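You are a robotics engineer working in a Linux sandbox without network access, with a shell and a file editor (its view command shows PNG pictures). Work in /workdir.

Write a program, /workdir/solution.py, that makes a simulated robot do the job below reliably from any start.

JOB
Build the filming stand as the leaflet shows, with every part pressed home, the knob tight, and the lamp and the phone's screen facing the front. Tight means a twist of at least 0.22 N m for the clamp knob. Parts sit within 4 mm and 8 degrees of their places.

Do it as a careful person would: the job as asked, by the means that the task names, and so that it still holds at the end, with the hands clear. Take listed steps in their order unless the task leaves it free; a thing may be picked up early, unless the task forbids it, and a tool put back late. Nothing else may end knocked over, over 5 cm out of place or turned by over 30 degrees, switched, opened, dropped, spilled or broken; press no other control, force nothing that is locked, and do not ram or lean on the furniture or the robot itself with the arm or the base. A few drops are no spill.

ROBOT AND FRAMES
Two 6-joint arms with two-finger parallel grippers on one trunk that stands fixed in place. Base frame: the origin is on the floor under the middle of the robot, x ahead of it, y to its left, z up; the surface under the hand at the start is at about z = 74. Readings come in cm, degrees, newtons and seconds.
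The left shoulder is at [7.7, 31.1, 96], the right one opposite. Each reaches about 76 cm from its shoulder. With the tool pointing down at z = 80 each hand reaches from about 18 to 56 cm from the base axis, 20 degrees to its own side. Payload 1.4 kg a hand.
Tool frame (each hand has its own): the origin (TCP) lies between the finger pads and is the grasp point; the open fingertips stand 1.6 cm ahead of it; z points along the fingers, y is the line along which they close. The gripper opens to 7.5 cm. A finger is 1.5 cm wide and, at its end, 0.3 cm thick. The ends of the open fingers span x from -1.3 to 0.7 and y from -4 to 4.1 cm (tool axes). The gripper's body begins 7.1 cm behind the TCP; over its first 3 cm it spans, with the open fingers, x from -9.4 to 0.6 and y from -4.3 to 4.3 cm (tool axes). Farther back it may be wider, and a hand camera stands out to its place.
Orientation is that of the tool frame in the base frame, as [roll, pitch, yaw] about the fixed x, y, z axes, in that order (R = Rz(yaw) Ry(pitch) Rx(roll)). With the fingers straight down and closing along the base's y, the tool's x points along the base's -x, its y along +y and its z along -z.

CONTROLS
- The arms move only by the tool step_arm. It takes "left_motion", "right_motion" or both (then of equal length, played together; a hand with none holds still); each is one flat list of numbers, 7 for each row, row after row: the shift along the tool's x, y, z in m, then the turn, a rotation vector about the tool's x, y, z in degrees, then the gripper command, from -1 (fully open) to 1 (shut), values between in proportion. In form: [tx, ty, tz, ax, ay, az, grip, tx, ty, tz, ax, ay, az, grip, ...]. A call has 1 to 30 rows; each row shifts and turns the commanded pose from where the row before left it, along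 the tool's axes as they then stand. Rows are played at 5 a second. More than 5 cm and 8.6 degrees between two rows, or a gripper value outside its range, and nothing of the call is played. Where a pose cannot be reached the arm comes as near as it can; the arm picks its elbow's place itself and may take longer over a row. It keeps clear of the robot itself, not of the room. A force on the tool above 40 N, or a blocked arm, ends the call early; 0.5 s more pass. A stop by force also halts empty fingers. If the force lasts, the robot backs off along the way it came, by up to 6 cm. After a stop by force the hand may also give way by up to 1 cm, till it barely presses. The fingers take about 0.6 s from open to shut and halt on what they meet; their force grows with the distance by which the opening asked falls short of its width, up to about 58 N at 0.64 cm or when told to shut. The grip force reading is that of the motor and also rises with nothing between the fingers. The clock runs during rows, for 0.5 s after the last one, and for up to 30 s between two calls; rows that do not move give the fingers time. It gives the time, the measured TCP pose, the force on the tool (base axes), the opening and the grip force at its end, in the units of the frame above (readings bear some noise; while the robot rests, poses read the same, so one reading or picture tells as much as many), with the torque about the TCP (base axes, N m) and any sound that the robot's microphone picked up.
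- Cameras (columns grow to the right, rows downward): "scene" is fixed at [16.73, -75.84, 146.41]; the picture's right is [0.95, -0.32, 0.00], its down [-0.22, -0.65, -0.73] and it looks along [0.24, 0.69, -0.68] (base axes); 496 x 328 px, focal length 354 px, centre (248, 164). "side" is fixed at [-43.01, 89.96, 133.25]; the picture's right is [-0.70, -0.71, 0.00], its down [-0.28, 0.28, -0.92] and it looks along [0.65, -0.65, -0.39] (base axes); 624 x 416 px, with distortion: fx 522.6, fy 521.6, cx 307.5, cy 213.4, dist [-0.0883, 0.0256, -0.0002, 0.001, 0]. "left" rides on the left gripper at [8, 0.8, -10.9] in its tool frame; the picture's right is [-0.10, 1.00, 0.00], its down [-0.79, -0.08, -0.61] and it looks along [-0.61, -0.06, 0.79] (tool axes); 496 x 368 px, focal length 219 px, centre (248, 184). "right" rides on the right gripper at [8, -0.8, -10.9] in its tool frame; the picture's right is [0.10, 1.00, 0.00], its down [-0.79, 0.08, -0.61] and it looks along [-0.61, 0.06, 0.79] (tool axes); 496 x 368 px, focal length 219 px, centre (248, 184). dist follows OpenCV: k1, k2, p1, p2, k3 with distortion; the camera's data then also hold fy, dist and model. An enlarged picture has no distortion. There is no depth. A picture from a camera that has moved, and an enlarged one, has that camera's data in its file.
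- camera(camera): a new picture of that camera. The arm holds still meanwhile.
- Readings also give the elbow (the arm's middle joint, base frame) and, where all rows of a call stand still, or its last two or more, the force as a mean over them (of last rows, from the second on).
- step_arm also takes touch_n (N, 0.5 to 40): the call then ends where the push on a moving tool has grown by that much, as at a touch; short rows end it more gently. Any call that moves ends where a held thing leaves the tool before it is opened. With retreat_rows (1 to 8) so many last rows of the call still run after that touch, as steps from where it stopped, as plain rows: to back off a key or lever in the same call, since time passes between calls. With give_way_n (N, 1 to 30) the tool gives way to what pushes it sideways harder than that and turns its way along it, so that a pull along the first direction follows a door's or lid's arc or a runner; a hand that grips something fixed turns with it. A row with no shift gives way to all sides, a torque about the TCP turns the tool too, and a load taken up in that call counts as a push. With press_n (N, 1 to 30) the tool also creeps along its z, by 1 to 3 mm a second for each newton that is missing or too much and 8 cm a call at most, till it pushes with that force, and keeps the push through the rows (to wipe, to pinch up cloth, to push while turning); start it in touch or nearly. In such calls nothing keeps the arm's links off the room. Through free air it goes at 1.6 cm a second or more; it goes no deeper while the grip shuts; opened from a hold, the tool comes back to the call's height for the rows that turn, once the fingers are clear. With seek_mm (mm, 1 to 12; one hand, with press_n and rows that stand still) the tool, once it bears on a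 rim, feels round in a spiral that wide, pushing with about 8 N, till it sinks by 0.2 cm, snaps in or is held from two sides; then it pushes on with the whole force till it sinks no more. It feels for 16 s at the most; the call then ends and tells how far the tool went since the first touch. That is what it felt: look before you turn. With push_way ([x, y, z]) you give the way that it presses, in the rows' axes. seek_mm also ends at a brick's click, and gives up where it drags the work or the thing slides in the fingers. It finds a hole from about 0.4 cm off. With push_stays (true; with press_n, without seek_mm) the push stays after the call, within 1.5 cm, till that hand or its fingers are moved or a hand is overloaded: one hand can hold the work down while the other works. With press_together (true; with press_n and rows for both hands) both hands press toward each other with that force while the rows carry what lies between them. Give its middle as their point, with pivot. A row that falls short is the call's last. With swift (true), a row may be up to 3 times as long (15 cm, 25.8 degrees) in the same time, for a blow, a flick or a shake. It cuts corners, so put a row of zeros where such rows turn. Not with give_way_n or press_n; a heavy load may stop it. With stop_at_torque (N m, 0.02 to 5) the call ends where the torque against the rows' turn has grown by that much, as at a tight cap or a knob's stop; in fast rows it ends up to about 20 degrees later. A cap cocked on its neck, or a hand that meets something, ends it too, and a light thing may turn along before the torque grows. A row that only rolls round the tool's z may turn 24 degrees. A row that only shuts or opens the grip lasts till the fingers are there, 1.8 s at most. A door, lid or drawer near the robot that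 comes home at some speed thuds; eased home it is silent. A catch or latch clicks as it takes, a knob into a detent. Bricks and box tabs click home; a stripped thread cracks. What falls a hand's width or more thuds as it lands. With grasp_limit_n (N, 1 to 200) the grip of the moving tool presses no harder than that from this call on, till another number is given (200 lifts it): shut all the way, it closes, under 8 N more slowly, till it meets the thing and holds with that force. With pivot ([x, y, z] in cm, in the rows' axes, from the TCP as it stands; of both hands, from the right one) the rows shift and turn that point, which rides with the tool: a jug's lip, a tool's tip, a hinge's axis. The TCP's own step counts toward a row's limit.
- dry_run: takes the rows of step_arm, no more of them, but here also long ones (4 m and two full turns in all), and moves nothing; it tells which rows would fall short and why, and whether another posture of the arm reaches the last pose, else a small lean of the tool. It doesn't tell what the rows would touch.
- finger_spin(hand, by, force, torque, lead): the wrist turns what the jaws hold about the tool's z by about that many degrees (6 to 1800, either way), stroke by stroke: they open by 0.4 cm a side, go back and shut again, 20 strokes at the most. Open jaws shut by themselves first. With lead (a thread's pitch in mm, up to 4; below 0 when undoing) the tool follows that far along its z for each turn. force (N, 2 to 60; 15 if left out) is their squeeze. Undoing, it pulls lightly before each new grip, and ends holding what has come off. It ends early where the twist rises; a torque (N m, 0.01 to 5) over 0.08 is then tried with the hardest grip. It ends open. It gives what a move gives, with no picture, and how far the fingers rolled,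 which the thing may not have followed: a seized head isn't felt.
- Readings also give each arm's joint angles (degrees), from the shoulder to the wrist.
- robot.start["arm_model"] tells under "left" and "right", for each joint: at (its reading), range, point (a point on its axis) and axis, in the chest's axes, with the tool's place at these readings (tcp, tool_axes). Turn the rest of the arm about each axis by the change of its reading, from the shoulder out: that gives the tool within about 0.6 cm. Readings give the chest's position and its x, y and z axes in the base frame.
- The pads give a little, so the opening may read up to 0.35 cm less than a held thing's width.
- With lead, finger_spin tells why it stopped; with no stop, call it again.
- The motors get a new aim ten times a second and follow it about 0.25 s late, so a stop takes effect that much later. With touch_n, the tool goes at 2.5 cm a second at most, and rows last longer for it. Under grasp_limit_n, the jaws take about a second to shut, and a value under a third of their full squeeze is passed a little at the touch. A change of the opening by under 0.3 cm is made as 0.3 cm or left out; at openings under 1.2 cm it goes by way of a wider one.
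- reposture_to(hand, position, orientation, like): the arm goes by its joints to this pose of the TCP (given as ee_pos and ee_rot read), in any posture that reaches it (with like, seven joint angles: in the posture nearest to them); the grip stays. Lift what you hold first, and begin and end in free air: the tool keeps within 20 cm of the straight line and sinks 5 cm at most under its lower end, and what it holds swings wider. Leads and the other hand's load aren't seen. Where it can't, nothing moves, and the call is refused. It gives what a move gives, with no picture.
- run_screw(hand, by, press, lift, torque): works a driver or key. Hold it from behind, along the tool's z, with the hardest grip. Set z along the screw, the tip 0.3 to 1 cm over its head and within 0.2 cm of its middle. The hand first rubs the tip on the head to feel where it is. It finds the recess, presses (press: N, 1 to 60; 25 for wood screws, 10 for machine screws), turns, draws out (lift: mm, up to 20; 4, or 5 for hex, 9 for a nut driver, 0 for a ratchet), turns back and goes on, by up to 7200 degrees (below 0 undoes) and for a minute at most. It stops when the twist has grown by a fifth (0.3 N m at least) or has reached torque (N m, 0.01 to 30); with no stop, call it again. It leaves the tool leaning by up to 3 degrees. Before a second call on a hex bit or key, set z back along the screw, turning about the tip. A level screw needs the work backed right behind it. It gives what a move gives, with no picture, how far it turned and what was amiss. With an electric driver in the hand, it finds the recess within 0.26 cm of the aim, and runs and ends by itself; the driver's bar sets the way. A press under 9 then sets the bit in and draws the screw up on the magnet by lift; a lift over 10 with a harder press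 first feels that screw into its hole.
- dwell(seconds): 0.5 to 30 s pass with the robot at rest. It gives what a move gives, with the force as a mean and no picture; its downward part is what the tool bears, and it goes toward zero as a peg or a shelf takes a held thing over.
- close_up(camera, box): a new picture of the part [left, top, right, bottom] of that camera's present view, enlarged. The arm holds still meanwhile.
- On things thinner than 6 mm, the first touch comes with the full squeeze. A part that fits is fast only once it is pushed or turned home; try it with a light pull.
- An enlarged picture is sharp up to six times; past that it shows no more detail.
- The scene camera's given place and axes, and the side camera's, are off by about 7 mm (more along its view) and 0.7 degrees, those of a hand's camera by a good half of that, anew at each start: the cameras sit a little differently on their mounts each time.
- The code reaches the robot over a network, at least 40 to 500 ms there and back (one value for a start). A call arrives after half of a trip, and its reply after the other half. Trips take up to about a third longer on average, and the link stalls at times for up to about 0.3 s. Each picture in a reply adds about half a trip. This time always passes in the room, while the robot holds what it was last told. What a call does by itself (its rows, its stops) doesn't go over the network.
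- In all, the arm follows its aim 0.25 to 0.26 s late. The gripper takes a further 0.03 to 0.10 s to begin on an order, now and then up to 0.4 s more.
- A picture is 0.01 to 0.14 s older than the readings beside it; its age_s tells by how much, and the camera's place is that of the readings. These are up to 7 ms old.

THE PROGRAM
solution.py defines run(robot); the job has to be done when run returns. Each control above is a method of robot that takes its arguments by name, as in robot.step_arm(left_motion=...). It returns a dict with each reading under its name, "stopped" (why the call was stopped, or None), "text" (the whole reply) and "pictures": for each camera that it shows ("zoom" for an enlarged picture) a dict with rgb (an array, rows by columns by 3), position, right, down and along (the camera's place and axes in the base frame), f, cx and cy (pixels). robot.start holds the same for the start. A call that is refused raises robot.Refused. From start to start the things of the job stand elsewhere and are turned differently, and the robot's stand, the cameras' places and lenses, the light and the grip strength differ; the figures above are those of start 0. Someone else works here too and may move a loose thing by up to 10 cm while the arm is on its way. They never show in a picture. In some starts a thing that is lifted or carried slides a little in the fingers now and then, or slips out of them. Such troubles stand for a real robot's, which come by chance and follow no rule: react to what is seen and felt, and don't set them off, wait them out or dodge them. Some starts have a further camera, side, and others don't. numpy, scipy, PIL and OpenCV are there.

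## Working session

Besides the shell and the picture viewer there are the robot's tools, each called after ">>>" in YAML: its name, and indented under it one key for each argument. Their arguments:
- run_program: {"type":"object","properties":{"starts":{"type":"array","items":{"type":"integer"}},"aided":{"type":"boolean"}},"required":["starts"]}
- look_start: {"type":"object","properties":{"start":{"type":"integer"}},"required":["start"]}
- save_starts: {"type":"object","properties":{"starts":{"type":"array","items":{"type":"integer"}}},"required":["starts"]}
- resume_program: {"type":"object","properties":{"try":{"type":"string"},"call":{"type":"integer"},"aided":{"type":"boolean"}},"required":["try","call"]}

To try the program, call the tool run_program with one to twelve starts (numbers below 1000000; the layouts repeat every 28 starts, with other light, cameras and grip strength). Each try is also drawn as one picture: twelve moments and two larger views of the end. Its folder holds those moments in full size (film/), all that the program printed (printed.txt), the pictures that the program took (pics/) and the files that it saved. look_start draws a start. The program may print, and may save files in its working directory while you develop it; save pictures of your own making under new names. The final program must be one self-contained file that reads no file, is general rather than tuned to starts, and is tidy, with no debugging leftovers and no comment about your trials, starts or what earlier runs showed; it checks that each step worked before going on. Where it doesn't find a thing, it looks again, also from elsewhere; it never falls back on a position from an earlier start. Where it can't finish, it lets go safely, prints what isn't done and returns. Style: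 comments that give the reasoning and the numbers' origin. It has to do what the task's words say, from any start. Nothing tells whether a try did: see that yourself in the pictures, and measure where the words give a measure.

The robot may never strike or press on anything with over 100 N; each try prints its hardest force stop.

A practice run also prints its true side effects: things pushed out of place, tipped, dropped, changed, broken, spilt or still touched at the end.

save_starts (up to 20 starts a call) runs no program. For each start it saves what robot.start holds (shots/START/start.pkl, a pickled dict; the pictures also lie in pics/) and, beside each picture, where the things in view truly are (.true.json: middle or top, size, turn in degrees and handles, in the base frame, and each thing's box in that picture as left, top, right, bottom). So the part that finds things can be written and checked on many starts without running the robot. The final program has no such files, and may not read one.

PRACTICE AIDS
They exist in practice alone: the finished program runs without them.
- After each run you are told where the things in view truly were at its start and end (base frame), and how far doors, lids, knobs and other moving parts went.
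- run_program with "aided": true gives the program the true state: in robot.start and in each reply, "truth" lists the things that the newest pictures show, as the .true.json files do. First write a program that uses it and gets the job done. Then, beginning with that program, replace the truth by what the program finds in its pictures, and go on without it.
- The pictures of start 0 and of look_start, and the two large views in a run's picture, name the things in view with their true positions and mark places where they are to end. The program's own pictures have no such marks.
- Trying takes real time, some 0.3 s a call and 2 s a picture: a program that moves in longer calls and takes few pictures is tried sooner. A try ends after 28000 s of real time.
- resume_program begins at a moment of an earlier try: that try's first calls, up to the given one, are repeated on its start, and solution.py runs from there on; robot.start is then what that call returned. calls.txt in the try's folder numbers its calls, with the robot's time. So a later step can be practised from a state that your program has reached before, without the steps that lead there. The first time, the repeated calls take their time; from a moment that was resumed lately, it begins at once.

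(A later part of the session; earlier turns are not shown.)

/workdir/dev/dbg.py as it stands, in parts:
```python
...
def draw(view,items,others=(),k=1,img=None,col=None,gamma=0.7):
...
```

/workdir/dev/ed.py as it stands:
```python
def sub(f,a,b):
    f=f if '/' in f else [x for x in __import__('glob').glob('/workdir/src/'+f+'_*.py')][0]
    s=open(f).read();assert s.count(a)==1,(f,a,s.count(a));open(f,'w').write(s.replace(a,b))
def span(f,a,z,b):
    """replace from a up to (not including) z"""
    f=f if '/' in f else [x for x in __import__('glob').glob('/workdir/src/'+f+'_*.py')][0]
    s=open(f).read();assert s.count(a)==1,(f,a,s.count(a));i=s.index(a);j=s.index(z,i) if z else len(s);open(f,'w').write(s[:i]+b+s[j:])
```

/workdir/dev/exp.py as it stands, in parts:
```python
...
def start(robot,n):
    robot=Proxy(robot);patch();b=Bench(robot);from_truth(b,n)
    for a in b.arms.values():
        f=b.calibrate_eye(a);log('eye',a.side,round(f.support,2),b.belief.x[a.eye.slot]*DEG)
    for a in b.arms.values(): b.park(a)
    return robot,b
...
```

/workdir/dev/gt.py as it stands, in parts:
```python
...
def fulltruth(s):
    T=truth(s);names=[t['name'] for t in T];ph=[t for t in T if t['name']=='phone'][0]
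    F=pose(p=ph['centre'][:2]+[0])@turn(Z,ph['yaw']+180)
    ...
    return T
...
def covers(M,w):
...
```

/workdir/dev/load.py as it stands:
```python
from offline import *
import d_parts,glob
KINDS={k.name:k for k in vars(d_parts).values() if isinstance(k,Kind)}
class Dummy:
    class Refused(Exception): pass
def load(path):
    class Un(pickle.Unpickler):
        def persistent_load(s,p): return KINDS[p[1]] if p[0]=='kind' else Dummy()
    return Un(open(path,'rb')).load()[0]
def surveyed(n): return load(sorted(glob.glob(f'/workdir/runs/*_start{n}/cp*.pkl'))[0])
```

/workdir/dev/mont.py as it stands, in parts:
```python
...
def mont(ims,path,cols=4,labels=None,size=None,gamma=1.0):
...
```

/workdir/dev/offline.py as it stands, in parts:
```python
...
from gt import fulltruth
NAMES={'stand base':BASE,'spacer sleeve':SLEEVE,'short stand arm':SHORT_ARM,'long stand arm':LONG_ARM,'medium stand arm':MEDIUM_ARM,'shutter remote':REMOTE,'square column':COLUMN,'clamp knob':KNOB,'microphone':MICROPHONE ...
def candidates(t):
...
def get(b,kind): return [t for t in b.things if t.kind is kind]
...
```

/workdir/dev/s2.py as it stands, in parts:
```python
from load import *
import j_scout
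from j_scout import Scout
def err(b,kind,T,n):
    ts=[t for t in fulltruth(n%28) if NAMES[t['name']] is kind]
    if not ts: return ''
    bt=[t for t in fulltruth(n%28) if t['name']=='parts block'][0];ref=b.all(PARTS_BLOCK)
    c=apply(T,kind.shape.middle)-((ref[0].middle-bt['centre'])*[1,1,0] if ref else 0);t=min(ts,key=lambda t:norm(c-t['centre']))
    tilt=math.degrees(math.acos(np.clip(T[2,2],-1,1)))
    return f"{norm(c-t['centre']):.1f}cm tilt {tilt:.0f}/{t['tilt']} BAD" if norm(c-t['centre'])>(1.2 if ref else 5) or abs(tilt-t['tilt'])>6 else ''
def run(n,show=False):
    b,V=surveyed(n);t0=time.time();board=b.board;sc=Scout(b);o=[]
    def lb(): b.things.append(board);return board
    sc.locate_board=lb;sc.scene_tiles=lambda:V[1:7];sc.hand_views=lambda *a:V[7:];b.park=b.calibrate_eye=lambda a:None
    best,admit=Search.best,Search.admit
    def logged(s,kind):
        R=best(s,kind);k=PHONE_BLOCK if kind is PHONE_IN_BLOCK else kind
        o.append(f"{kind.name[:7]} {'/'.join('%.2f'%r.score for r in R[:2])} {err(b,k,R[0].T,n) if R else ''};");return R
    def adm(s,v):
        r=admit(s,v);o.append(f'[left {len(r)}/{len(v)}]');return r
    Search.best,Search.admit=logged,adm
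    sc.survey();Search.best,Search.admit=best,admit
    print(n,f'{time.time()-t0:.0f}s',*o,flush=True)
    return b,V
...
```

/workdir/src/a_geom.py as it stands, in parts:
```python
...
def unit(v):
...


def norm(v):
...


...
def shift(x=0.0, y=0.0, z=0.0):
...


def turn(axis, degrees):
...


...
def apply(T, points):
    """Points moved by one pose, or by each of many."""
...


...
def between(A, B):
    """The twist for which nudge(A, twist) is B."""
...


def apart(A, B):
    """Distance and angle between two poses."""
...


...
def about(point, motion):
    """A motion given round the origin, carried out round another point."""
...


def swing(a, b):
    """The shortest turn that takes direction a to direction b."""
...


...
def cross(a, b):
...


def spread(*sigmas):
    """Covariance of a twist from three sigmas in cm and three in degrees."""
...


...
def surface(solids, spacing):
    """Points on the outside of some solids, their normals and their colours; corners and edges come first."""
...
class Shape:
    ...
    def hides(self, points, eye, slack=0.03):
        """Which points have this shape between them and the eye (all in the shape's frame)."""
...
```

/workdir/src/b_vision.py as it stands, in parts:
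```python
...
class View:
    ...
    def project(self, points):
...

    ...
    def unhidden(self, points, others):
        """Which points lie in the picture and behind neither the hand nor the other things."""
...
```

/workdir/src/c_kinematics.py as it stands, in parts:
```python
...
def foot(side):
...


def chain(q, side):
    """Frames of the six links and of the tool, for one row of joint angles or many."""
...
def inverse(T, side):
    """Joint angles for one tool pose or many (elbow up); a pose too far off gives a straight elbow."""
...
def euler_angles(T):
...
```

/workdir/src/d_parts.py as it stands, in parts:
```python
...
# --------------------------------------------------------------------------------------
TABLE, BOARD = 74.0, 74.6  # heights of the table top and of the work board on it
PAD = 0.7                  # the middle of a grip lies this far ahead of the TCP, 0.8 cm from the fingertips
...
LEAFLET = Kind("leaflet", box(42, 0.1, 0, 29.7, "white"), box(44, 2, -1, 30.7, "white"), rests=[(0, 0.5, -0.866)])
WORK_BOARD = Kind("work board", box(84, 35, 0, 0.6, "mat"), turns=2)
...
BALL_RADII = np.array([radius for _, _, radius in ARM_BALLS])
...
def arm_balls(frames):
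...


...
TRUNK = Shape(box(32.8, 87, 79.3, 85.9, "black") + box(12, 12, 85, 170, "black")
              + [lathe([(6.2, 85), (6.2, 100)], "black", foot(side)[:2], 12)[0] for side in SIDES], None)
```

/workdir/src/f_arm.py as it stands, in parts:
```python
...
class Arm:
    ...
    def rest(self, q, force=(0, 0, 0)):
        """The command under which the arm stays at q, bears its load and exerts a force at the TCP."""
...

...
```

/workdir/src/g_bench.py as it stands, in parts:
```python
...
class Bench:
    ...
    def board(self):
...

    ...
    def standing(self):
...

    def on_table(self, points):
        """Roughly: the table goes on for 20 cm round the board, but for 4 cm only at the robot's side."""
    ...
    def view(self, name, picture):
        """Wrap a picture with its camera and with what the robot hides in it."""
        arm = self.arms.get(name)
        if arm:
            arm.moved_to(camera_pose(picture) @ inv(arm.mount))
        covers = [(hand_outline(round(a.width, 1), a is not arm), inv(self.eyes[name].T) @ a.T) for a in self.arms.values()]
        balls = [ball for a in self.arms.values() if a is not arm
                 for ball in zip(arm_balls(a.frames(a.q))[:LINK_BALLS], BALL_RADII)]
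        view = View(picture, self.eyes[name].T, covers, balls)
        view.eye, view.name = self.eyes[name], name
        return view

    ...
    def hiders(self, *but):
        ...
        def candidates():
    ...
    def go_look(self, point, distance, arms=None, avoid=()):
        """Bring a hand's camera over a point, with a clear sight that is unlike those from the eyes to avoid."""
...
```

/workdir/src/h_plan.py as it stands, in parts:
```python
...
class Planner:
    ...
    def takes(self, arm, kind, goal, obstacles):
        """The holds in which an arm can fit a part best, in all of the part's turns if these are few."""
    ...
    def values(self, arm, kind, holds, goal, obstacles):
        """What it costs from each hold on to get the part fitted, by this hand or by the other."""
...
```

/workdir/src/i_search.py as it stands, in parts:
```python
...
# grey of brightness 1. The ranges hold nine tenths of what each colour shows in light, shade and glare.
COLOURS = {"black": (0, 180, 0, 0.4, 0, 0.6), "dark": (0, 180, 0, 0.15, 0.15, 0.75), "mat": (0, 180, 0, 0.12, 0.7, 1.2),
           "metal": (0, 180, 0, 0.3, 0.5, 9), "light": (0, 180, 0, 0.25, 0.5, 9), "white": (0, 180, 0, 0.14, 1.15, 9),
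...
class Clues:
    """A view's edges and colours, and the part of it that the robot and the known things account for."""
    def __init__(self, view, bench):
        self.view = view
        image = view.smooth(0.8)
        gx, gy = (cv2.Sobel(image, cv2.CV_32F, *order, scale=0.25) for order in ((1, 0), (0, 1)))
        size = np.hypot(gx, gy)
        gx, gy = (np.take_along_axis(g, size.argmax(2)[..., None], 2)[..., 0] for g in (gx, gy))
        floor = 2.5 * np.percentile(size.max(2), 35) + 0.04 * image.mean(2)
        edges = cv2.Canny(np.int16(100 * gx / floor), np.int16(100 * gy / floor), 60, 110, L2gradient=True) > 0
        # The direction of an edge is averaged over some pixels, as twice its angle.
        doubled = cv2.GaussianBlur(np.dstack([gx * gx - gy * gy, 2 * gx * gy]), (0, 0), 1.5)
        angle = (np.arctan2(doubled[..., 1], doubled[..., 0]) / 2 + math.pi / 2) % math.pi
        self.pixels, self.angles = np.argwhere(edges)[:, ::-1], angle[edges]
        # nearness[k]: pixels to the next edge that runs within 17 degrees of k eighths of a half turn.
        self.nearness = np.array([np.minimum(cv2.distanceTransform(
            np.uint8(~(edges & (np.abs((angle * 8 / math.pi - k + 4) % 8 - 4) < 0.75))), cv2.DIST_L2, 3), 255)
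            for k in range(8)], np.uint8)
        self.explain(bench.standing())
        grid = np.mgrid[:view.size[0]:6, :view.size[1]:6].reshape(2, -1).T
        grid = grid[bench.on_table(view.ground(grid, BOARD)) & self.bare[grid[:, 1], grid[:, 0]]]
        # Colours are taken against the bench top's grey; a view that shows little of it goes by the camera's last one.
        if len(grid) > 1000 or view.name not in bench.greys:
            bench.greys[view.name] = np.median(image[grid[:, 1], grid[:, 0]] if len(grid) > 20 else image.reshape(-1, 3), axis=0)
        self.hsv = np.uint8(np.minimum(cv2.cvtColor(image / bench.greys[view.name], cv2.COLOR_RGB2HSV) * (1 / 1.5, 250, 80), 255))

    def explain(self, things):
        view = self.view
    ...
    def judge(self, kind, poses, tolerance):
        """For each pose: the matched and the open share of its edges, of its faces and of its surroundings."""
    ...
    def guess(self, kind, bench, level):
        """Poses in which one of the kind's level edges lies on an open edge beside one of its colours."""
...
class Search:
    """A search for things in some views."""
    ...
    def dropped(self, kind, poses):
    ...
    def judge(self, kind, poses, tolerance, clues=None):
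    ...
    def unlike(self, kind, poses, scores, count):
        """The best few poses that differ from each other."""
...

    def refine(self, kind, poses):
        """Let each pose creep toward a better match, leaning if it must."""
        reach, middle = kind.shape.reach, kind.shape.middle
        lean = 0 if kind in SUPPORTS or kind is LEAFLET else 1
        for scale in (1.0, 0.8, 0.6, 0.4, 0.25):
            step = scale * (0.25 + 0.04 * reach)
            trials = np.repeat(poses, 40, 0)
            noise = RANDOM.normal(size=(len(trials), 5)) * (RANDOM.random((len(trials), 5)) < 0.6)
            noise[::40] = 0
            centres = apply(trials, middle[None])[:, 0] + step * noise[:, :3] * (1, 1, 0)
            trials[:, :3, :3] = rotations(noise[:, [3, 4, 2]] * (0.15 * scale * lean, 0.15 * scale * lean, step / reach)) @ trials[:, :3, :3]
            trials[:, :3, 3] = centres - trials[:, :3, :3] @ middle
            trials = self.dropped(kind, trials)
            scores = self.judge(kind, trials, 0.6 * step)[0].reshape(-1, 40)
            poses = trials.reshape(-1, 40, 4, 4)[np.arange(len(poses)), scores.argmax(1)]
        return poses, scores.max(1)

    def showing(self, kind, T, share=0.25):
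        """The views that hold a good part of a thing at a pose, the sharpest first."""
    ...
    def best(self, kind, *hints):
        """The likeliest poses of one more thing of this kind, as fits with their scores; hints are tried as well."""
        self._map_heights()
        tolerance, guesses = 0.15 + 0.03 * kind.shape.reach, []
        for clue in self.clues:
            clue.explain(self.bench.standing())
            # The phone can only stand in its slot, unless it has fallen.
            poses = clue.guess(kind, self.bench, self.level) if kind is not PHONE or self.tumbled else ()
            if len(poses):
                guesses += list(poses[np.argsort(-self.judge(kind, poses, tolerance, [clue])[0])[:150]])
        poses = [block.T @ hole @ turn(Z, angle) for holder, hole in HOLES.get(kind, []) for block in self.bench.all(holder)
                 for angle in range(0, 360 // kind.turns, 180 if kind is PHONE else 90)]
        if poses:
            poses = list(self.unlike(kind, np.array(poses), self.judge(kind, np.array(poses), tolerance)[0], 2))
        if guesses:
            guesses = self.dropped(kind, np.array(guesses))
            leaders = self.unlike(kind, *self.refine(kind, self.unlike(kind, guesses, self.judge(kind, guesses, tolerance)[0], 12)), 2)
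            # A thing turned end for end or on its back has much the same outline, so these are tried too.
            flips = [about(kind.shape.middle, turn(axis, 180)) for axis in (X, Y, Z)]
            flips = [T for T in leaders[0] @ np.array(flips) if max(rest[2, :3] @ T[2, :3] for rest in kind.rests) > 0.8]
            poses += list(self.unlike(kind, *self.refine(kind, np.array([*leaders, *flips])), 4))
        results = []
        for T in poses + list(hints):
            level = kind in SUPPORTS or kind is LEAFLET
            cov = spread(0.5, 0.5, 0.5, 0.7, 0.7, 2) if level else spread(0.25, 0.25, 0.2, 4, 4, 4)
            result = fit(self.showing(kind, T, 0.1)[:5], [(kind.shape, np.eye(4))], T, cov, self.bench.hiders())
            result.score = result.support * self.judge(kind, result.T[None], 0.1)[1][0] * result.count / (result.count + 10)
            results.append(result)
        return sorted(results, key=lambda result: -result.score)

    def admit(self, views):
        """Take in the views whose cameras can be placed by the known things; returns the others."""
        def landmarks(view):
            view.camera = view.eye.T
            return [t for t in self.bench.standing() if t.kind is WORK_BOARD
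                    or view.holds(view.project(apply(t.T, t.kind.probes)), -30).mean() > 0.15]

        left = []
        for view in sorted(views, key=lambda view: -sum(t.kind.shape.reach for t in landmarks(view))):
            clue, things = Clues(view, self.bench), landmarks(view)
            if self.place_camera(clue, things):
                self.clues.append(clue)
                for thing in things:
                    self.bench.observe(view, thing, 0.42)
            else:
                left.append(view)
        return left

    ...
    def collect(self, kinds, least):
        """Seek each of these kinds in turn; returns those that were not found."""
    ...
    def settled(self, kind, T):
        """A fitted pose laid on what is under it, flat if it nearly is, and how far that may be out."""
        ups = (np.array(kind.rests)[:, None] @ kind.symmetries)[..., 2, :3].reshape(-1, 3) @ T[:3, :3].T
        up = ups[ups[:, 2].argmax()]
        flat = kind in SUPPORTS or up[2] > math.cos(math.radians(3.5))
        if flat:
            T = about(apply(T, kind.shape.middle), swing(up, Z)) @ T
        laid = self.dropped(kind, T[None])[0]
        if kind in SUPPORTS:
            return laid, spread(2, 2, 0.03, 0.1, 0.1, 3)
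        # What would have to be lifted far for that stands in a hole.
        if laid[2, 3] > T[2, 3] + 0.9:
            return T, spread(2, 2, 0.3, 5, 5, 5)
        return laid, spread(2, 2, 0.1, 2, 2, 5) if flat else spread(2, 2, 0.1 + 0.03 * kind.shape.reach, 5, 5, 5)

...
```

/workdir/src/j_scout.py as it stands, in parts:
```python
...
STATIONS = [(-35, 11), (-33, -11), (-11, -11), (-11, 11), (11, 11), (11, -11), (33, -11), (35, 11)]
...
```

```bash
cd /workdir && cat > dev/cstat.py <<'EOF'
from s2 import *
import collections
D=collections.defaultdict(list)
for n in map(int,sys.argv[1:]):
    sys.stdout=open('/dev/null','w');b,V=run(n);sys.stdout=sys.__stdout__
    for v in V[1:]:
        c=Clues(v,b)
        for t in b.things:
            if t.kind in (LEAFLET,WORK_BOARD) or err(b,t.kind,t.T,n): continue
            p,nr,col=surface(t.kind.shape.solids,t.kind.shape.reach/7) if not hasattr(t.kind,'_s') else t.kind._s
            t.kind._s=p,nr,col
            P=apply(t.T,p);eye=v.camera[:3,3]
            ok=(cKDTree(t.kind.shape.point).query(p)[0]>.25)&((nr@t.T[:3,:3].T*unit(eye-P)).sum(1)>.4)&~t.kind.shape.hides(p+.02*nr,apply(inv(t.T),eye))
            ok&=v.unhidden(P,b.hiders(t))
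            for cc in set(col[ok]):
                m=ok&(col==cc)
                if m.sum()>4: D[cc,'H' if v.name in SIDES else 'S'].append(np.median(c.hsv[c.at(v.project(P[m]))].astype(float),0)*[1.5,1/250,1/80])
pickle.dump(dict(D),open(f'/tmp/cs{sys.argv[1]}.pkl','wb'))
EOF
./py dev/cstat.py 41 42 43 49 45 & ./py dev/cstat.py 50 52 54 56 62; wait; cat > /tmp/c.py <<'EOF'
from load import *
A,B=[pickle.load(open(f'/tmp/cs{n}.pkl','rb')) for n in (41,50)]
for k in sorted(A):
    x=np.array(A[k]+B.get(k,[]));x[:,0]=(x[:,0]-COLOURS[k[0]][0]+180)%360-180
    P=np.percentile(x,[2,10,50,90,98],axis=0)
    print(*k,len(x),COLOURS[k[0]][1:],'h',P[:,0].round() if COLOURS[k[0]][1]<100 else '','s',P[:,1],'v',P[:,2])
EOF
./py /tmp/c.py
```

```text
black H 75 (180, 0, 0.4, 0, 0.6) h  s [0.01 0.02 0.04 0.07 0.09] v [0.14 0.22 0.49 0.62 0.68]
black S 148 (180, 0, 0.4, 0, 0.6) h  s [0.03 0.03 0.06 0.19 0.29] v [0.12 0.15 0.35 0.55 0.61]
blue H 15 (12, 0.3, 1, 0.25, 9) h [-2. -2. -0.  2.  4.] s [0.33 0.39 0.61 0.63 0.64] v [0.62 0.81 1.12 1.2  1.5 ]
blue S 24 (12, 0.3, 1, 0.25, 9) h [-2. -2. -2. -0. -0.] s [0.6  0.61 0.67 0.7  0.7 ] v [0.41 0.44 0.59 1.1  1.11]
dark H 30 (180, 0, 0.15, 0.15, 0.75) h  s [0.04 0.04 0.05 0.06 0.08] v [0.54 0.6  0.64 0.8  0.83]
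dark S 32 (180, 0, 0.15, 0.15, 0.75) h  s [0.04 0.04 0.05 0.11 0.13] v [0.54 0.56 0.6  0.67 0.69]
led H 1 (14, 0.08, 0.55, 0.9, 9) h [-5. -5. -5. -5. -5.] s [0.26 0.26 0.26 0.26 0.26] v [0.91 0.91 0.91 0.91 0.91]
light H 17 (180, 0, 0.25, 0.5, 9) h  s [0.02 0.02 0.04 0.22 0.24] v [0.52 0.55 1.3  1.65 1.84]
light S 26 (180, 0, 0.25, 0.5, 9) h  s [0.01 0.04 0.2  0.26 0.28] v [0.43 0.48 0.58 1.46 1.48]
metal H 15 (180, 0, 0.3, 0.5, 9) h  s [0.   0.01 0.02 0.06 0.09] v [0.88 0.94 1.35 2.04 2.29]
metal S 22 (180, 0, 0.3, 0.5, 9) h  s [0.01 0.02 0.04 0.1  0.11] v [0.91 0.92 1.36 1.87 1.89]
orange H 1 (4, 0.62, 1, 0.3, 9) h [-2. -2. -2. -2. -2.] s [0.73 0.73 0.73 0.73 0.73] v [1.01 1.01 1.01 1.01 1.01]
purple S 19 (45, 0.18, 1, 0.2, 9) h [ 2.  4. 22. 32. 36.] s [0.27 0.28 0.3  0.3  0.31] v [0.31 0.33 0.38 0.4  0.41]
red H 19 (7, 0.3, 1, 0.25, 9) h [ -5.  -4.  -0.   1. 114.] s [0.34 0.42 0.64 0.71 0.75] v [0.46 0.54 1.26 1.53 1.53]
red S 37 (7, 0.3, 1, 0.25, 9) h [-5. -2. -0.  1. 50.] s [0.47 0.59 0.66 0.71 0.72] v [0.43 0.49 0.64 1.3  1.37]
white H 9 (180, 0, 0.14, 1.15, 9) h  s [0.01 0.01 0.02 0.04 0.05] v [0.67 0.94 1.5  1.61 1.63]
white S 16 (180, 0, 0.14, 1.15, 9) h  s [0.02 0.02 0.04 0.04 0.04] v [0.48 0.9  1.34 1.45 1.5 ]
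wood H 36 (5, 0.3, 0.58, 0.35, 9) h [-7. -4. -1.  2.  3.] s [0.26 0.35 0.47 0.51 0.51] v [0.41 0.47 1.09 1.44 1.61]
wood S 65 (5, 0.3, 0.58, 0.35, 9) h [-4. -3. -2.  2.  2.] s [0.32 0.36 0.43 0.49 0.51] v [0.41 0.48 1.05 1.24 1.28]
yellow H 15 (4, 0.5, 1, 0.35, 9) h [-4. -3. -1.  0.  2.] s [0.43 0.53 0.7  0.8  0.82] v [0.51 0.64 1.37 1.61 1.67]
yellow S 20 (4, 0.5, 1, 0.35, 9) h [-2. -1. -1.  0.  1.] s [0.67 0.72 0.76 0.83 0.84] v [0.54 0.56 0.66 0.84 0.92]
```

```bash
cd /workdir && cat > /tmp/e.py <<'EOF'
from ed import *
sub('i','"black": (0, 180, 0, 0.4, 0, 0.6), "dark": (0, 180, 0, 0.15, 0.15, 0.75)','"black": (0, 180, 0, 0.3, 0, 0.68), "dark": (0, 180, 0, 0.15, 0.15, 0.83)')
sub('g','''        balls = [ball for a in self.arms.values() if a is not arm
''','''        covers += [(TRUNK, inv(self.eyes[name].T))] * (arm is None)
        balls = [ball for a in self.arms.values() if a is not arm
''')
EOF
./py /tmp/e.py; cat > /tmp/c.py <<'EOF'
from s2 import *
b,V=surveyed(47)
for v in V[:7]: v.covers.append((TRUNK,inv(v.camera)))
S=Search(b,V[1:7]);print(S.collect([PARTS_BLOCK,PHONE_BLOCK],.45))
pc=Search.place_camera
def p2(s,c,t):
    T=c.view.eye.T;r=pc(s,c,t);print(V.index(c.view),c.view.name,[x.name for x in t],r,between(T,c.view.eye.T)*[1,1,1,57,57,57],b.greys[c.view.name]);return r
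Search.place_camera=p2
S.admit(V[7:])
t=[t for t in fulltruth(47%28) if t['name']=='stand base'][0];T=candidates(t)[0]
print(T[:3,3],b.all(PARTS_BLOCK)[0].middle,[t['centre'] for t in fulltruth(47%28) if t['name']=='parts block'],b.board.T[:3,3],[t['centre'] for t in fulltruth(47%28) if t['name']=='work board'])
for c in S.clues: c.explain(b.standing());print(V.index(c.view),c.judge(BASE,T[None],.5).ravel(),len(c.guess(BASE,b,S.level)))
print([(r.score,r.support,r.T[:3,3]) for r in S.best(BASE,T)])
mont([draw(v,[(BASE.shape,T),(WORK_BOARD.shape,b.board.T)]) for v in V[7:]],'v/a.png',4,size=(400,290))
EOF
./py /tmp/c.py
```

```text
[]
11 right ['work board', 'parts block', 'phone block'] True [-0.04 -0.01  0.37  1.18  1.75  1.26] [151.62 149.75 138.44]
13 right ['work board', 'parts block', 'phone block'] True [-0.17 -0.01  0.    0.7   0.3   0.53] [120.13 116.25 106.82]
14 right ['work board', 'parts block', 'phone block'] True [-0.08  0.02 -0.01 -0.18 -0.05  0.09] [140.16 134.53 118.65]
12 right ['work board', 'phone block'] True [-0.01  0.03  0.01  0.01  0.19 -0.07] [93.24 91.76 87.75]
7 left ['work board'] False [0. 0. 0. 0. 0. 0.] [133.09 131.59 121.15]
8 left ['work board'] True [ 0.18  0.21 -0.41  1.67 -0.6   0.29] [121.48 120.86 113.02]
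9 left ['work board'] True [ 0.03  0.01  0.01  0.06 -0.01  0.02] [89.49 86.25 79.35]
10 left ['work board'] False [0. 0. 0. 0. 0. 0.] [144.73 143.85 134.76]
[28.6 -8.3 74.6] [ 39.86 -38.42  75.74] [[np.float64(40.3), np.float64(-38.5), np.float64(75.7)]] [33.76 -5.36 74.02] [[35.3, -5.5, 74.3]]
1 [0. 0. 0. 0. 0. 0.] 2500
2 [0. 0. 0. 0. 0. 0.] 2500
3 [0.   0.   0.   0.   0.06 0.06] 2500
4 [0.   0.   0.   0.   0.06 0.06] 2500
5 [0. 0. 0. 0. 0. 0.] 2500
6 [0.   0.   0.   0.   0.06 0.06] 2500
11 [0.18 0.25 0.25 0.25 0.38 0.38] 2500
13 [0. 0. 0. 0. 0. 0.] 2500
14 [0. 0. 0. 0. 0. 0.] 2500
12 [0.59 0.86 0.22 0.96 0.73 0.75] 2500
8 [0. 0. 0. 0. 0. 0.] 2500
9 [0.56 0.68 0.47 0.67 0.48 0.5 ] 2500
[(np.float64(0.2511581329307129), 0.4631616358764844, array([27.7 , -8.24, 74.83])), (np.float64(0.23235257812394688), 0.4357849944705179, array([27.55, -7.92, 74.05])), (np.float64(0.15236090133067676), 0.26121510262249165, array([ 68.97, -16.32,  73.25])), (np.float64(0.13023204795651697), 0.20569401461764883, array([28.85, -7.9 , 74.27]))]
```

```bash
cd /workdir && cat > /tmp/c.py <<'EOF'
from load import *
eyes=[np.array(pickle.load(open(f'/workdir/shots/{n}/start.pkl','rb'))['pictures']['scene']['position']) for n in range(28)]+[np.array(e) for e in ([75,55,170],[-15,-63,160],[2,-93,193],[7,-78,144],[26,-57,166],[-15,63,150],[-20,-70,150],[-5,-55,150])]
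G=np.c_[np.mgrid[22:66:4,-50:50:5].reshape(2,-1).T,np.full(220,BOARD)]
for e in eyes:
    side='left' if e[1]>0 else 'right';R={}
    for a in (108,90,70):
        for r,z in ((19,4),(26,2),(33,0),(40,0),(14,-2)):
            T=shift(*foot(side))@turn(Z,a*SIDES[side])@shift(r,0,z)@turn(Y,180);B=arm_balls(chain(inverse(T,side),side))
            R[a,r]=(np.linalg.norm(cross(unit(G-e)[:,None],B-e),axis=-1)<BALL_RADII).any(1).mean()
    if R[108,19]>.02: print(e.round(),'trunk %.2f'%TRUNK.hides(G,e).mean(),{k:round(v,2) for k,v in R.items() if k[0]==108 or v<R[108,33]})
EOF
./py /tmp/c.py | sed 's/np.float64//g'
```

```text
[-12. 134. 178.] trunk 0.00 {(108, 19): (0.04), (108, 26): (0.04), (108, 33): (0.02), (108, 40): (0.0), (108, 14): (0.04)}
[  1.  80. 145.] trunk 0.00 {(108, 19): (0.03), (108, 26): (0.01), (108, 33): (0.0), (108, 40): (0.0), (108, 14): (0.03)}
[-15 -63 160] trunk 0.02 {(108, 19): (0.35), (108, 26): (0.25), (108, 33): (0.11), (108, 40): (0.03), (108, 14): (0.32)}
[-15  63 150] trunk 0.03 {(108, 19): (0.65), (108, 26): (0.55), (108, 33): (0.29), (108, 40): (0.09), (108, 14): (0.51), (90, 40): (0.21), (70, 40): (0.24)}
[-20 -70 150] trunk 0.10 {(108, 19): (0.64), (108, 26): (0.65), (108, 33): (0.49), (108, 40): (0.21), (108, 14): (0.48), (90, 40): (0.38), (70, 33): (0.34), (70, 40): (0.28)}
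[ -5 -55 150] trunk 0.00 {(108, 19): (0.35), (108, 26): (0.17), (108, 33): (0.04), (108, 40): (0.0), (108, 14): (0.3)}
```

```bash
cd /workdir && cat > /tmp/e.py <<'EOF'
from ed import *
span('i','''        grid = np.mgrid[:view.size[0]:6''','''        self.hsv =''','''        grid = np.mgrid[:view.size[0]:6, :view.size[1]:6].reshape(2, -1).T
        ground = view.ground(grid, BOARD)
        grid = grid[bench.on_table(ground) & self.bare[grid[:, 1], grid[:, 0]] & ~TRUNK.hides(ground, view.camera[:3, 3])]
        # Colours are taken against the bench top's grey. That is a little above the median, for most parts are darker.
        # A view that shows little of the bench goes by the camera's last one.
        if len(grid) > 1000 or view.name not in bench.greys:
            bench.greys[view.name] = np.percentile(image[grid[:, 1], grid[:, 0]] if len(grid) > 20 else image.reshape(-1, 3), 60, axis=0)
''')
sub('dev/s2.py',"sc.scene_tiles=lambda:V[1:7]","sc.scene_tiles=lambda:V[1:7] if not os.environ.get('NOSCENE') else []")
sub('dev/s2.py',"import j_scout","import j_scout,os")
sub('dev/s2.py',"    def lb():","    for v in V[:7]: v.covers.append((TRUNK,inv(v.camera)))\n    def lb():")
sub('dev/s2.py',"""o.append(f"{kind.name[:7]} {'/'.join('%.2f'%r.score for r in R[:2])} {err(b,k,R[0].T,n) if R else ''};");return R""","""e=err(b,k,R[0].T,n) if R else 'NONE'
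        if e or R[0].score<.36 or os.environ.get('ALL'): o.append(f"{kind.name[:7]} {'/'.join('%.2f'%r.score for r in R[:2])} {e};")
        return R""")
sub('dev/s2.py',"o.append(f'[left {len(r)}/{len(v)}]')","o.append(f'[{len(r)}/{len(v)}]')")
EOF
./py /tmp/e.py; ./s2; echo; NOSCENE=1 ./s2 | sed 's/\[[0-9]\/[0-9]\]/\n&/' | grep '^\[' 
cat > /tmp/c.py <<'EOF'
from s2 import *
from j_scout import STATIONS
for n in (59,62,49):
    b,V=surveyed(n);board=b.board;b.go=lambda *a:None;b.park=lambda a:None
    b.unseen=[(Shape(box(120,44,0,16.7,'black',(0,8)),None),board.T),(Shape(box(120,20,0,27,'black',(0,38)),None),board.T)]
    for d in (35,40,45,50):
        o=[]
        for p in apply(board.T,[(x,y,0) for x,y in STATIONS]):
            try: o.append(b.go_look(p,d).side[0])
            except Trouble: o.append('-')
        print(n,d,*o,end=' | ')
    print()
EOF
./py /tmp/c.py
```

```text
41 14s [0/8] [0/0] [0/0] phone 30/28;
42 12s [0/8] [0/0] [0/0]
43 10s [0/6] [0/0] [0/0] phone 34/30;
45 13s phone i 44/40 2.8cm tilt 0/0 BAD; long ar 49/33 1.3cm tilt 11/0 BAD; medium  44/29 0.3cm tilt 12/0 BAD; short a 44/25 0.9cm tilt 13/0 BAD; [0/7] medium  36/23 0.7cm tilt 12/0 BAD; short a 35/26 0.7cm tilt 12/0 BAD; [0/0] medium  36/25 0.7cm tilt 12/0 BAD; [0/0] leaflet 19/16; shutter 44/27 0.3cm tilt 6/0 BAD; cradle 42/40 34.9cm tilt 98/0 BAD;
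47 15s base 17/12 42.1cm tilt 1/0 BAD; long ar 31/30 7.3cm tilt 3/0 BAD; medium  08/07 49.4cm tilt 11/0 BAD; short a 12/12 52.2cm tilt 100/0 BAD; [2/8] base 34/19; long ar 25/19 0.6cm tilt 8/0 BAD; medium  31/21 0.4cm tilt 10/0 BAD; short a 29/24 0.8cm tilt 13/0 BAD; [0/2] base 35/19; long ar 40/30 0.5cm tilt 7/0 BAD; medium  30/23 1.2cm tilt 9/0 BAD; short a 32/23 1.0cm tilt 15/0 BAD; [0/0] leaflet 29/13; phone 33/33; sleeve 44/26 0.9cm tilt 6/0 BAD; sleeve 34/32 23.0cm tilt 91/0 BAD; cradle 54/51 1.5cm tilt 87/90 BAD; microph 20/19 25.7cm tilt 88/95 BAD;
49 10s [0/5] [0/0] [0/0] windscr 35/35; shutter 40/33 0.3cm tilt 13/0 BAD;
50 13s [0/7] [0/0] [0/0] leaflet 34/11; phone 30/25 0.3cm tilt 7/0 BAD; lamp 34/22; cradle 57/37 16.0cm tilt 88/0 BAD; column 35/33 9.8cm tilt 92/90 BAD;
52 12s [0/8] [0/0] [0/0] leaflet 11/06; phone 26/25 0.1cm tilt 9/0 BAD;
54 12s [0/8] [0/0] [0/0] windscr 33/26; lamp 27/26 1.5cm tilt 88/64 BAD; cradle 50/42 1.5cm tilt 115/0 BAD;
56 12s [0/8] [0/0] [0/0] sleeve 61/59 0.4cm tilt 10/0 BAD;
59 10s long ar 51/35 0.4cm tilt 7/0 BAD; [0/4] [0/0] [0/0] leaflet 36/27; phone 30/28; sleeve 56/54 1.0cm tilt 12/0 BAD; shutter 41/36 14.1cm tilt 78/0 BAD; cradle 51/40 60.7cm tilt 91/90 BAD; column 42/40 3.5cm tilt 102/93 BAD;
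62 10s [0/4] [0/0] [0/0] shutter 52/33 0.4cm tilt 13/0 BAD; cradle 54/47 0.3cm tilt 8/0 BAD;

[4/8] long ar 50/33 0.5cm tilt 15/0 BAD; medium  46/31 0.9cm tilt 14/0 BAD; short a 15/11 30.8cm tilt 103/0 BAD; [0/4] [0/0] phone 24/10; sleeve 45/39 1.2cm tilt 2/0 BAD; sleeve 25/22 18.7cm tilt 3/13 BAD; sleeve 25/20 17.4cm tilt 13/13 BAD;
[4/8] medium   NONE; short a 13/09 61.0cm tilt 23/0 BAD; [0/4] medium  29/25 0.3cm tilt 12/0 BAD; [0/0] phone 25/18 3.8cm tilt 2/0 BAD; sleeve 43/37 0.4cm tilt 20/0 BAD; sleeve 36/25 0.7cm tilt 6/0 BAD; shutter 34/18; cradle 25/20 63.5cm tilt 101/0 BAD;
[5/6] long ar  NONE; medium   NONE; short a  NONE; [2/5] long ar  NONE; medium  05/05 84.1cm tilt 8/13 BAD; short a 07/07 72.0cm tilt 13/0 BAD; [2/2] leaflet 04/02; phone 14/13; clamp k 52/33 1.4cm tilt 1/0 BAD; sleeve 39/33 1.4cm tilt 24/0 BAD; shutter 38/30 0.2cm tilt 7/0 BAD; lamp 43/30 36.3cm tilt 74/0 BAD; cradle 65/59 1.3cm tilt 89/90 BAD; column 33/32;
[4/7] phone i 24/23 1.3cm tilt 1/0 BAD; [0/4] medium  34/24; [0/0] phone 19/12 0.5cm tilt 8/0 BAD; windscr 06/05 17.4cm tilt 115/89 BAD;
[4/8] phone i 21/18 19.9cm tilt 0/0 BAD; long ar 33/28 0.9cm tilt 11/0 BAD; short a 23/23 1.1cm tilt 8/0 BAD; [0/4] parts b 29/21; phone i 50/25 1.4cm tilt 1/0 BAD; base 38/21 1.6cm tilt 1/0 BAD; long ar 25/24 3.0cm tilt 12/0 BAD; medium  17/14 3.0cm tilt 107/0 BAD; short a 24/21 1.5cm tilt 19/0 BAD; [0/0] leaflet 35/07; phone 18/11 1.4cm tilt 3/0 BAD; clamp k 23/18 36.0cm tilt 14/0 BAD; sleeve 36/29 1.6cm tilt 14/0 BAD; sleeve 29/27 1.6cm tilt 6/0 BAD; sleeve 27/25 21.9cm tilt 84/0 BAD; windscr 25/24; shutter 39/26 0.3cm tilt 10/0 BAD; lamp 36/34 2.1cm tilt 90/91 BAD; cradle 41/17 15.3cm tilt 90/90 BAD; column 52/36 16.9cm tilt 96/93 BAD; microph 21/20 18.5cm tilt 88/95 BAD;
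[2/5] parts b 19/17 5.4cm tilt 2/0 BAD; medium  29/21; short a 38/34 6.1cm tilt 3/0 BAD; [1/2] parts b 19/00; medium  28/17; [1/1] leaflet 14/07; phone 14/13; windscr  NONE; shutter 26/14 29.2cm tilt 5/0 BAD; lamp 37/32 51.4cm tilt 87/88 BAD; cradle 51/40 30.4cm tilt 114/90 BAD; column 35/25 36.8cm tilt 105/97 BAD; microph 18/17 51.3cm tilt 103/97 BAD;
[3/7] phone i 35/32; long ar 32/19 2.2cm tilt 4/0 BAD; medium  51/28 2.2cm tilt 2/0 BAD; short a 42/27 2.1cm tilt 3/0 BAD; [1/3] phone i 30/26; long ar 39/39 1.9cm tilt 2/0 BAD; [0/1] phone 11/10 0.6cm tilt 6/0 BAD; sleeve 59/57 1.8cm tilt 2/0 BAD; sleeve 54/46 1.7cm tilt 0/0 BAD; sleeve 47/28 1.9cm tilt 1/0 BAD; shutter 33/29 40.1cm tilt 100/18 BAD; lamp 35/24 9.5cm tilt 66/91 BAD; column 29/21 8.3cm tilt 4/90 BAD; microph 28/15 9.8cm tilt 87/95 BAD;
[7/8] parts b 30/26; phone i 16/16 8.2cm tilt 1/0 BAD; base 13/12 46.1cm tilt 0/0 BAD; long ar 09/08 42.9cm tilt 10/0 BAD; medium  10/10 62.9cm tilt 14/0 BAD; short a 06/06 52.8cm tilt 21/0 BAD; [7/7] parts b 30/26; phone i 22/15; base 10/09 18.7cm tilt 1/0 BAD; long ar 19/12 41.4cm tilt 45/0 BAD; medium  13/08 57.7cm tilt 20/0 BAD; short a 08/06 51.7cm tilt 15/0 BAD; [4/7] leaflet 22/14; phone  NONE; sleeve 31/31 18.3cm tilt 15/0 BAD; sleeve 21/18 20.0cm tilt 92/0 BAD; sleeve 29/25 18.8cm tilt 20/0 BAD; windscr 05/05 28.1cm tilt 90/89 BAD;
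[5/8] parts b 32/27; phone i 22/21; long ar 35/30; medium   NONE; [2/5] parts b 35/28; phone i 26/12 18.9cm tilt 2/0 BAD; long ar 39/30 1.1cm tilt 6/0 BAD; medium  22/22 3.0cm tilt 56/0 BAD; [1/2] leaflet 11/05; phone  NONE; clamp k 56/37 2.6cm tilt 5/0 BAD; sleeve 46/42 2.0cm tilt 25/0 BAD; sleeve 42/38 1.8cm tilt 3/0 BAD; sleeve 40/26 2.2cm tilt 6/0 BAD; windscr 10/10 1.1cm tilt 106/87 BAD; shutter 57/36 2.5cm tilt 7/0 BAD; lamp 52/33 73.2cm tilt 85/64 BAD; cradle 36/30 21.4cm tilt 94/0 BAD; column 20/20 64.5cm tilt 88/93 BAD;
[7/8] parts b 18/17 17.4cm tilt 2/0 BAD; phone i 26/26; long ar 06/06 20.6cm tilt 170/0 BAD; short a 17/13 44.9cm tilt 79/0 BAD; [4/7] parts b 15/14 17.1cm tilt 1/0 BAD; phone i 34/31; short a 30/29 2.6cm tilt 103/0 BAD; [0/4] leaflet 19/19; phone 25/14; sleeve 55/47 1.7cm tilt 10/0 BAD; sleeve 45/43 2.3cm tilt 59/0 BAD; windscr 27/26; shutter 41/39 1.8cm tilt 24/0 BAD; lamp 30/27 40.7cm tilt 86/91 BAD;
[3/4] parts b 28/25; base 28/24; long ar  NONE; medium  00/00 2.1cm tilt 21/0 BAD; short a 08/06 29.6cm tilt 27/0 BAD; [2/3] base 28/18; long ar  NONE; medium  00/00 6.2cm tilt 3/0 BAD; short a 06/05 27.2cm tilt 5/0 BAD; [2/2] leaflet 10/07; phone 14/13; clamp k 45/35 0.9cm tilt 11/0 BAD; sleeve 31/30 0.6cm tilt 26/0 BAD; sleeve 35/29 13.5cm tilt 44/0 BAD; sleeve 28/24 15.3cm tilt 26/0 BAD; shutter 34/31 14.4cm tilt 102/0 BAD; lamp 36/22 42.9cm tilt 77/99 BAD; column 31/30 3.9cm tilt 99/93 BAD; microph 27/19 16.6cm tilt 87/95 BAD;
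[2/4] phone i 39/39 2.9cm tilt 1/0 BAD; base 50/23 2.7cm tilt 2/0 BAD; long ar  NONE; medium  46/26 3.3cm tilt 4/0 BAD; short a 09/09 68.1cm tilt 102/0 BAD; [2/2] long ar  NONE; short a 11/09 69.6cm tilt 27/0 BAD; [2/2] leaflet 25/02; phone 26/21 3.0cm tilt 1/0 BAD; clamp k 12/12 23.0cm tilt 6/0 BAD; sleeve 17/16 58.2cm tilt 96/0 BAD; sleeve 31/19 58.5cm tilt 94/0 BAD; sleeve 34/32 30.0cm tilt 89/0 BAD; windscr 32/28; shutter 39/26 0.5cm tilt 12/0 BAD; lamp 35/31 49.8cm tilt 79/97 BAD; cradle 52/33 3.0cm tilt 8/0 BAD;
59 35 - l l - - r r - | 59 40 l l r l r r r r | 59 45 l l l l r r r r | 59 50 l l r l r r r r | 
62 35 - l l - - r r - | 62 40 l l l l r r r r | 62 45 l l l l r r r r | 62 50 l l r l r r r r | 
49 35 l l l - - r r - | 49 40 l l r l r r r r | 49 45 l l r l r r r r | 49 50 l l r l r r r r | 
```

```bash
cd /workdir && cat > /tmp/c.py <<'EOF'
from s2 import *
n=45
b,V=surveyed(n);tr={t['name']:t for t in fulltruth(n%28)}
print(b.board.T[:3,3],euler_angles(b.board.T),tr['work board']['centre'],tr['work board']['yaw'],between(b.eyes['scene'].anchor,b.eyes['scene'].T)*[1,1,1,57,57,57])
b,V=run(n);print(between(b.eyes['scene'].anchor,b.eyes['scene'].T)*[1,1,1,57,57,57])
for t in b.things: print(t.name,t.middle,end='; ')
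for v in V: v.camera=v.eye.T
mont([draw(v,[(t.kind.shape,t.T) for t in b.things]) for v in V[:6]],'v/a.png',3,size=(496,350))
print({k:np.array(v['centre']) for k,v in tr.items()})
EOF
./py /tmp/c.py | sed 's/array//g; s/  */ /g'
```

```text
[48.9 6.99 74. ] [ 0. 0. -90.74] [49.7, 7.7, 74.3] -91.0 [ 0.01 0.02 0.06 -0.07 0.03 -0. ]
45 15s phone i 0.45/0.40 2.8cm tilt 0/0 BAD; long ar 0.49/0.33 1.8cm tilt 14/0 BAD; medium 0.41/0.41 0.5cm tilt 12/0 BAD; short a 0.43/0.31 0.5cm tilt 13/0 BAD; [0/7] medium 0.36/0.23 0.4cm tilt 11/0 BAD; short a 0.36/0.23 0.5cm tilt 11/0 BAD; [0/0] medium 0.36/0.26 0.4cm tilt 11/0 BAD; [0/0]
[0.21 0.32 0.84 0.61 0.09 0.3 ]
work board [49.42 8.5 74.32]; parts block [ 53.9 -24.82 75.65]; base [52.5 11.83 76.32]; long arm [64.82 40.94 76.59]; phone block [55.12 -9.8 75.85]; medium arm [47.33 33.17 75.79]; short arm [54.07 43.11 75.64]; leaflet [83.96 3.34 88.47]; phone [55.09 -7.82 78.69]; clamp knob [38.94 -6.22 75.69]; sleeve [37.47 44.04 75.66]; sleeve [45.09 49.49 75.61]; sleeve [36.55 29.9 75.73]; windscreen [70.91 -6.09 75.65]; shutter remote [33.8 1.39 75.62]; lamp [ 53.81 -37.1 75.14]; cradle [ 54.95 -11.71 76.97]; column [ 32.49 -27.17 76.16]; microphone [ 66.59 -29.39 75.38]; {'stand base': ([53.2, 11.4, 76.3]), 'spacer sleeve': ([38.3, 43.8, 75.5]), 'short stand arm': ([54.9, 42.8, 75.6]), 'long stand arm': ([65.5, 40.5, 75.6]), 'medium stand arm': ([48.3, 32.8, 75.6]), 'phone': ([55.6, -8.3, 78.6]), 'shutter remote': ([34.4, 0.9, 75.4]), 'square column': ([ 32.8, -27.9, 75.9]), 'clamp knob': ([39.5, -6.7, 75.6]), 'microphone': ([ 67. , -30.1, 75.5]), 'foam windscreen': ([71.5, -6.8, 75.5]), 'video lamp': ([ 54.2, -37.6, 75.3]), 'phone cradle': ([ 55.5, -12.1, 77.1]), 'work board': ([49.7, 7.7, 74.3]), 'phone block': ([ 55.57, -10.3 ,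 75.7 ]), 'parts block': ([ 54.3 , -25.28, 75.7 ])}
```

View /workdir/v/a.png

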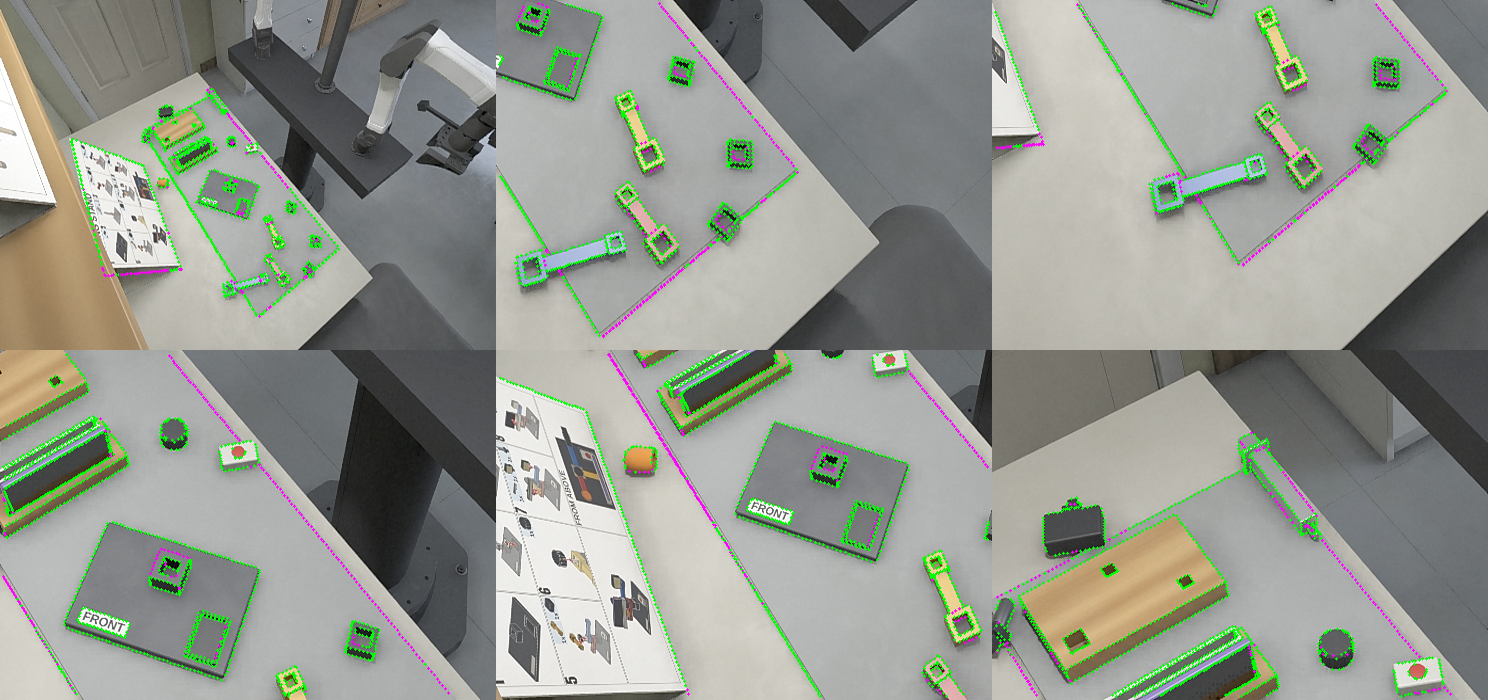

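```bash
cd /workdir && cat > /tmp/e.py <<'EOF'
from ed import *
span('i','''    def refine(self, kind, poses):''','''        for scale in (1.0, 0.8''','''    def flattened(self, kind, T):
        """A pose laid flat in the nearest of the kind's ways to rest, and the angle that this takes."""
        ups = (np.array(kind.rests)[:, None] @ kind.symmetries)[..., 2, :3].reshape(-1, 3) @ T[:3, :3].T
        flat = about(apply(T, kind.shape.middle), swing(ups[ups[:, 2].argmax()], Z)) @ T
        return self.dropped(kind, flat[None])[0], apart(T, flat)[1]

    def refine(self, kind, poses, lean):
        """Let each pose creep toward a better match, leaning too if it may."""
        reach, middle = kind.shape.reach, kind.shape.middle
''')
span('i','''        if poses:
            poses = list(self.unlike(kind, np.array(poses)''','''    def admit(''','''        if poses:
            poses = list(self.unlike(kind, np.array(poses), self.judge(kind, np.array(poses), tolerance)[0], 2))
        results = [self.weigh(kind, T, 1) for T in poses + list(hints)]
        if guesses:
            guesses, leans = self.dropped(kind, np.array(guesses)), kind not in SUPPORTS and kind is not LEAFLET
            guesses = self.unlike(kind, guesses, self.judge(kind, guesses, tolerance)[0], 12)
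            for lean in range(1 + leans):
                leaders = self.unlike(kind, *self.refine(kind, guesses, lean), 2)
                # A thing turned end for end or on its back has much the same outline, so these are tried too.
                flips = [about(kind.shape.middle, turn(axis, 180)) for axis in (X, Y, Z)]
                flips = [T for T in leaders[0] @ np.array(flips) if max(rest[2, :3] @ T[2, :3] for rest in kind.rests) > 0.8]
                for T in self.unlike(kind, *self.refine(kind, np.array([*leaders, *flips]), lean), 3):
                    results.append(self.weigh(kind, T, 4 if lean else 0.7))
                    # Leaning takes more evidence where nothing known props the thing up.
                    flat, angle = self.flattened(kind, results[-1].T)
                    laid = self.dropped(kind, results[-1].T[None])[0]
                    if lean and apply(laid, kind.shape.middle)[2] > apply(flat, kind.shape.middle)[2] - 0.05:
                        results[-1].score *= 0.87
        return sorted(results, key=lambda result: -result.score)

    def weigh(self, kind, T, lean):
        """Fit a pose, which may lean by some degrees, and score it. Each view may be 1 mm out, so each has its own say."""
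        views, items, hiders = self.showing(kind, T, 0.1)[:5], [(kind.shape, np.eye(4))], self.bench.hiders()
        play = 0.2 + 0.02 * kind.shape.reach
        result = fit(views, items, T, spread(play, play, play, lean, lean, 3), hiders)
        singles = [fit([view], items, result.T, spread(0.1, 0.1, 0.1, 0.4, 0.4, 0.4), hiders, rounds=2) for view in views]
        support = sum(f.support * f.count for f in singles) / (10 + sum(f.count for f in singles))
        result.score = support * self.judge(kind, result.T[None], 0.1)[1][0]
        return result

''')
span('i','''        ups = (np.array(kind.rests)[:, None] @ kind.symmetries)[..., 2, :3].reshape(-1, 3) @ T[:3, :3].T
        up = ups''','''        if kind in SUPPORTS:
            return laid''','''        laid, angle = self.flattened(kind, T)
        flat = kind in SUPPORTS or angle < 3.5
        if not flat:
            laid = self.dropped(kind, T[None])[0]
''')
sub('dev/load.py',"def surveyed(n): return load(sorted(glob.glob(f'/workdir/runs/*_start{n}/cp*.pkl'))[0])","""def surveyed(n):
    b,V=load(sorted(glob.glob(f'/workdir/runs/*_start{n}/cp*.pkl'))[0])
    return b,V""")
EOF
./py /tmp/e.py; ./s2
```

```text
41 19s [0/8] [0/0] [0/0] phone 33/21;
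42 17s [0/8] [0/0] [0/0] leaflet 35/33;
43 16s [0/6] [0/0] [0/0]
45 20s phone i 45/40 2.6cm tilt 0/0 BAD; medium  38/38 0.3cm tilt 12/0 BAD; [0/7] [0/0] [0/0]
47 22s base 18/13 42.3cm tilt 1/0 BAD; long ar 31/30 7.4cm tilt 1/0 BAD; medium  08/08 52.1cm tilt 8/0 BAD; short a 10/10 53.2cm tilt 99/0 BAD; [2/8] long ar 24/23; medium  37/34 1.2cm tilt 1/0 BAD; short a 32/30; [0/2] short a 32/24; [0/0] leaflet 30/17; sleeve 36/35 23.3cm tilt 91/0 BAD; windscr 30/29; cradle 57/54 1.5cm tilt 90/90 BAD; microph 18/17 26.8cm tilt 94/95 BAD;
49 14s [0/5] [0/0] [0/0] leaflet 35/13;
50 19s [0/7] [0/0] [0/0] phone 28/18; lamp 23/21 28.8cm tilt 92/91 BAD; cradle 59/49 16.4cm tilt 91/0 BAD; column 36/32 10.4cm tilt 89/90 BAD;
52 19s [0/8] [0/0] [0/0] leaflet 13; phone 34/32;
54 19s [0/8] [0/0] [0/0] windscr 34/31; lamp 26/25 2.1cm tilt 107/64 BAD;
56 19s [0/8] [0/0] [0/0]
59 15s [0/4] [0/0] [0/0] phone 32/28; shutter 39/38 14.2cm tilt 66/0 BAD; lamp 45/43 0.4cm tilt 92/99 BAD; cradle 58/54 40.1cm tilt 94/90 BAD;
62 15s [0/4] [0/0] [0/0] leaflet 32/29;
```

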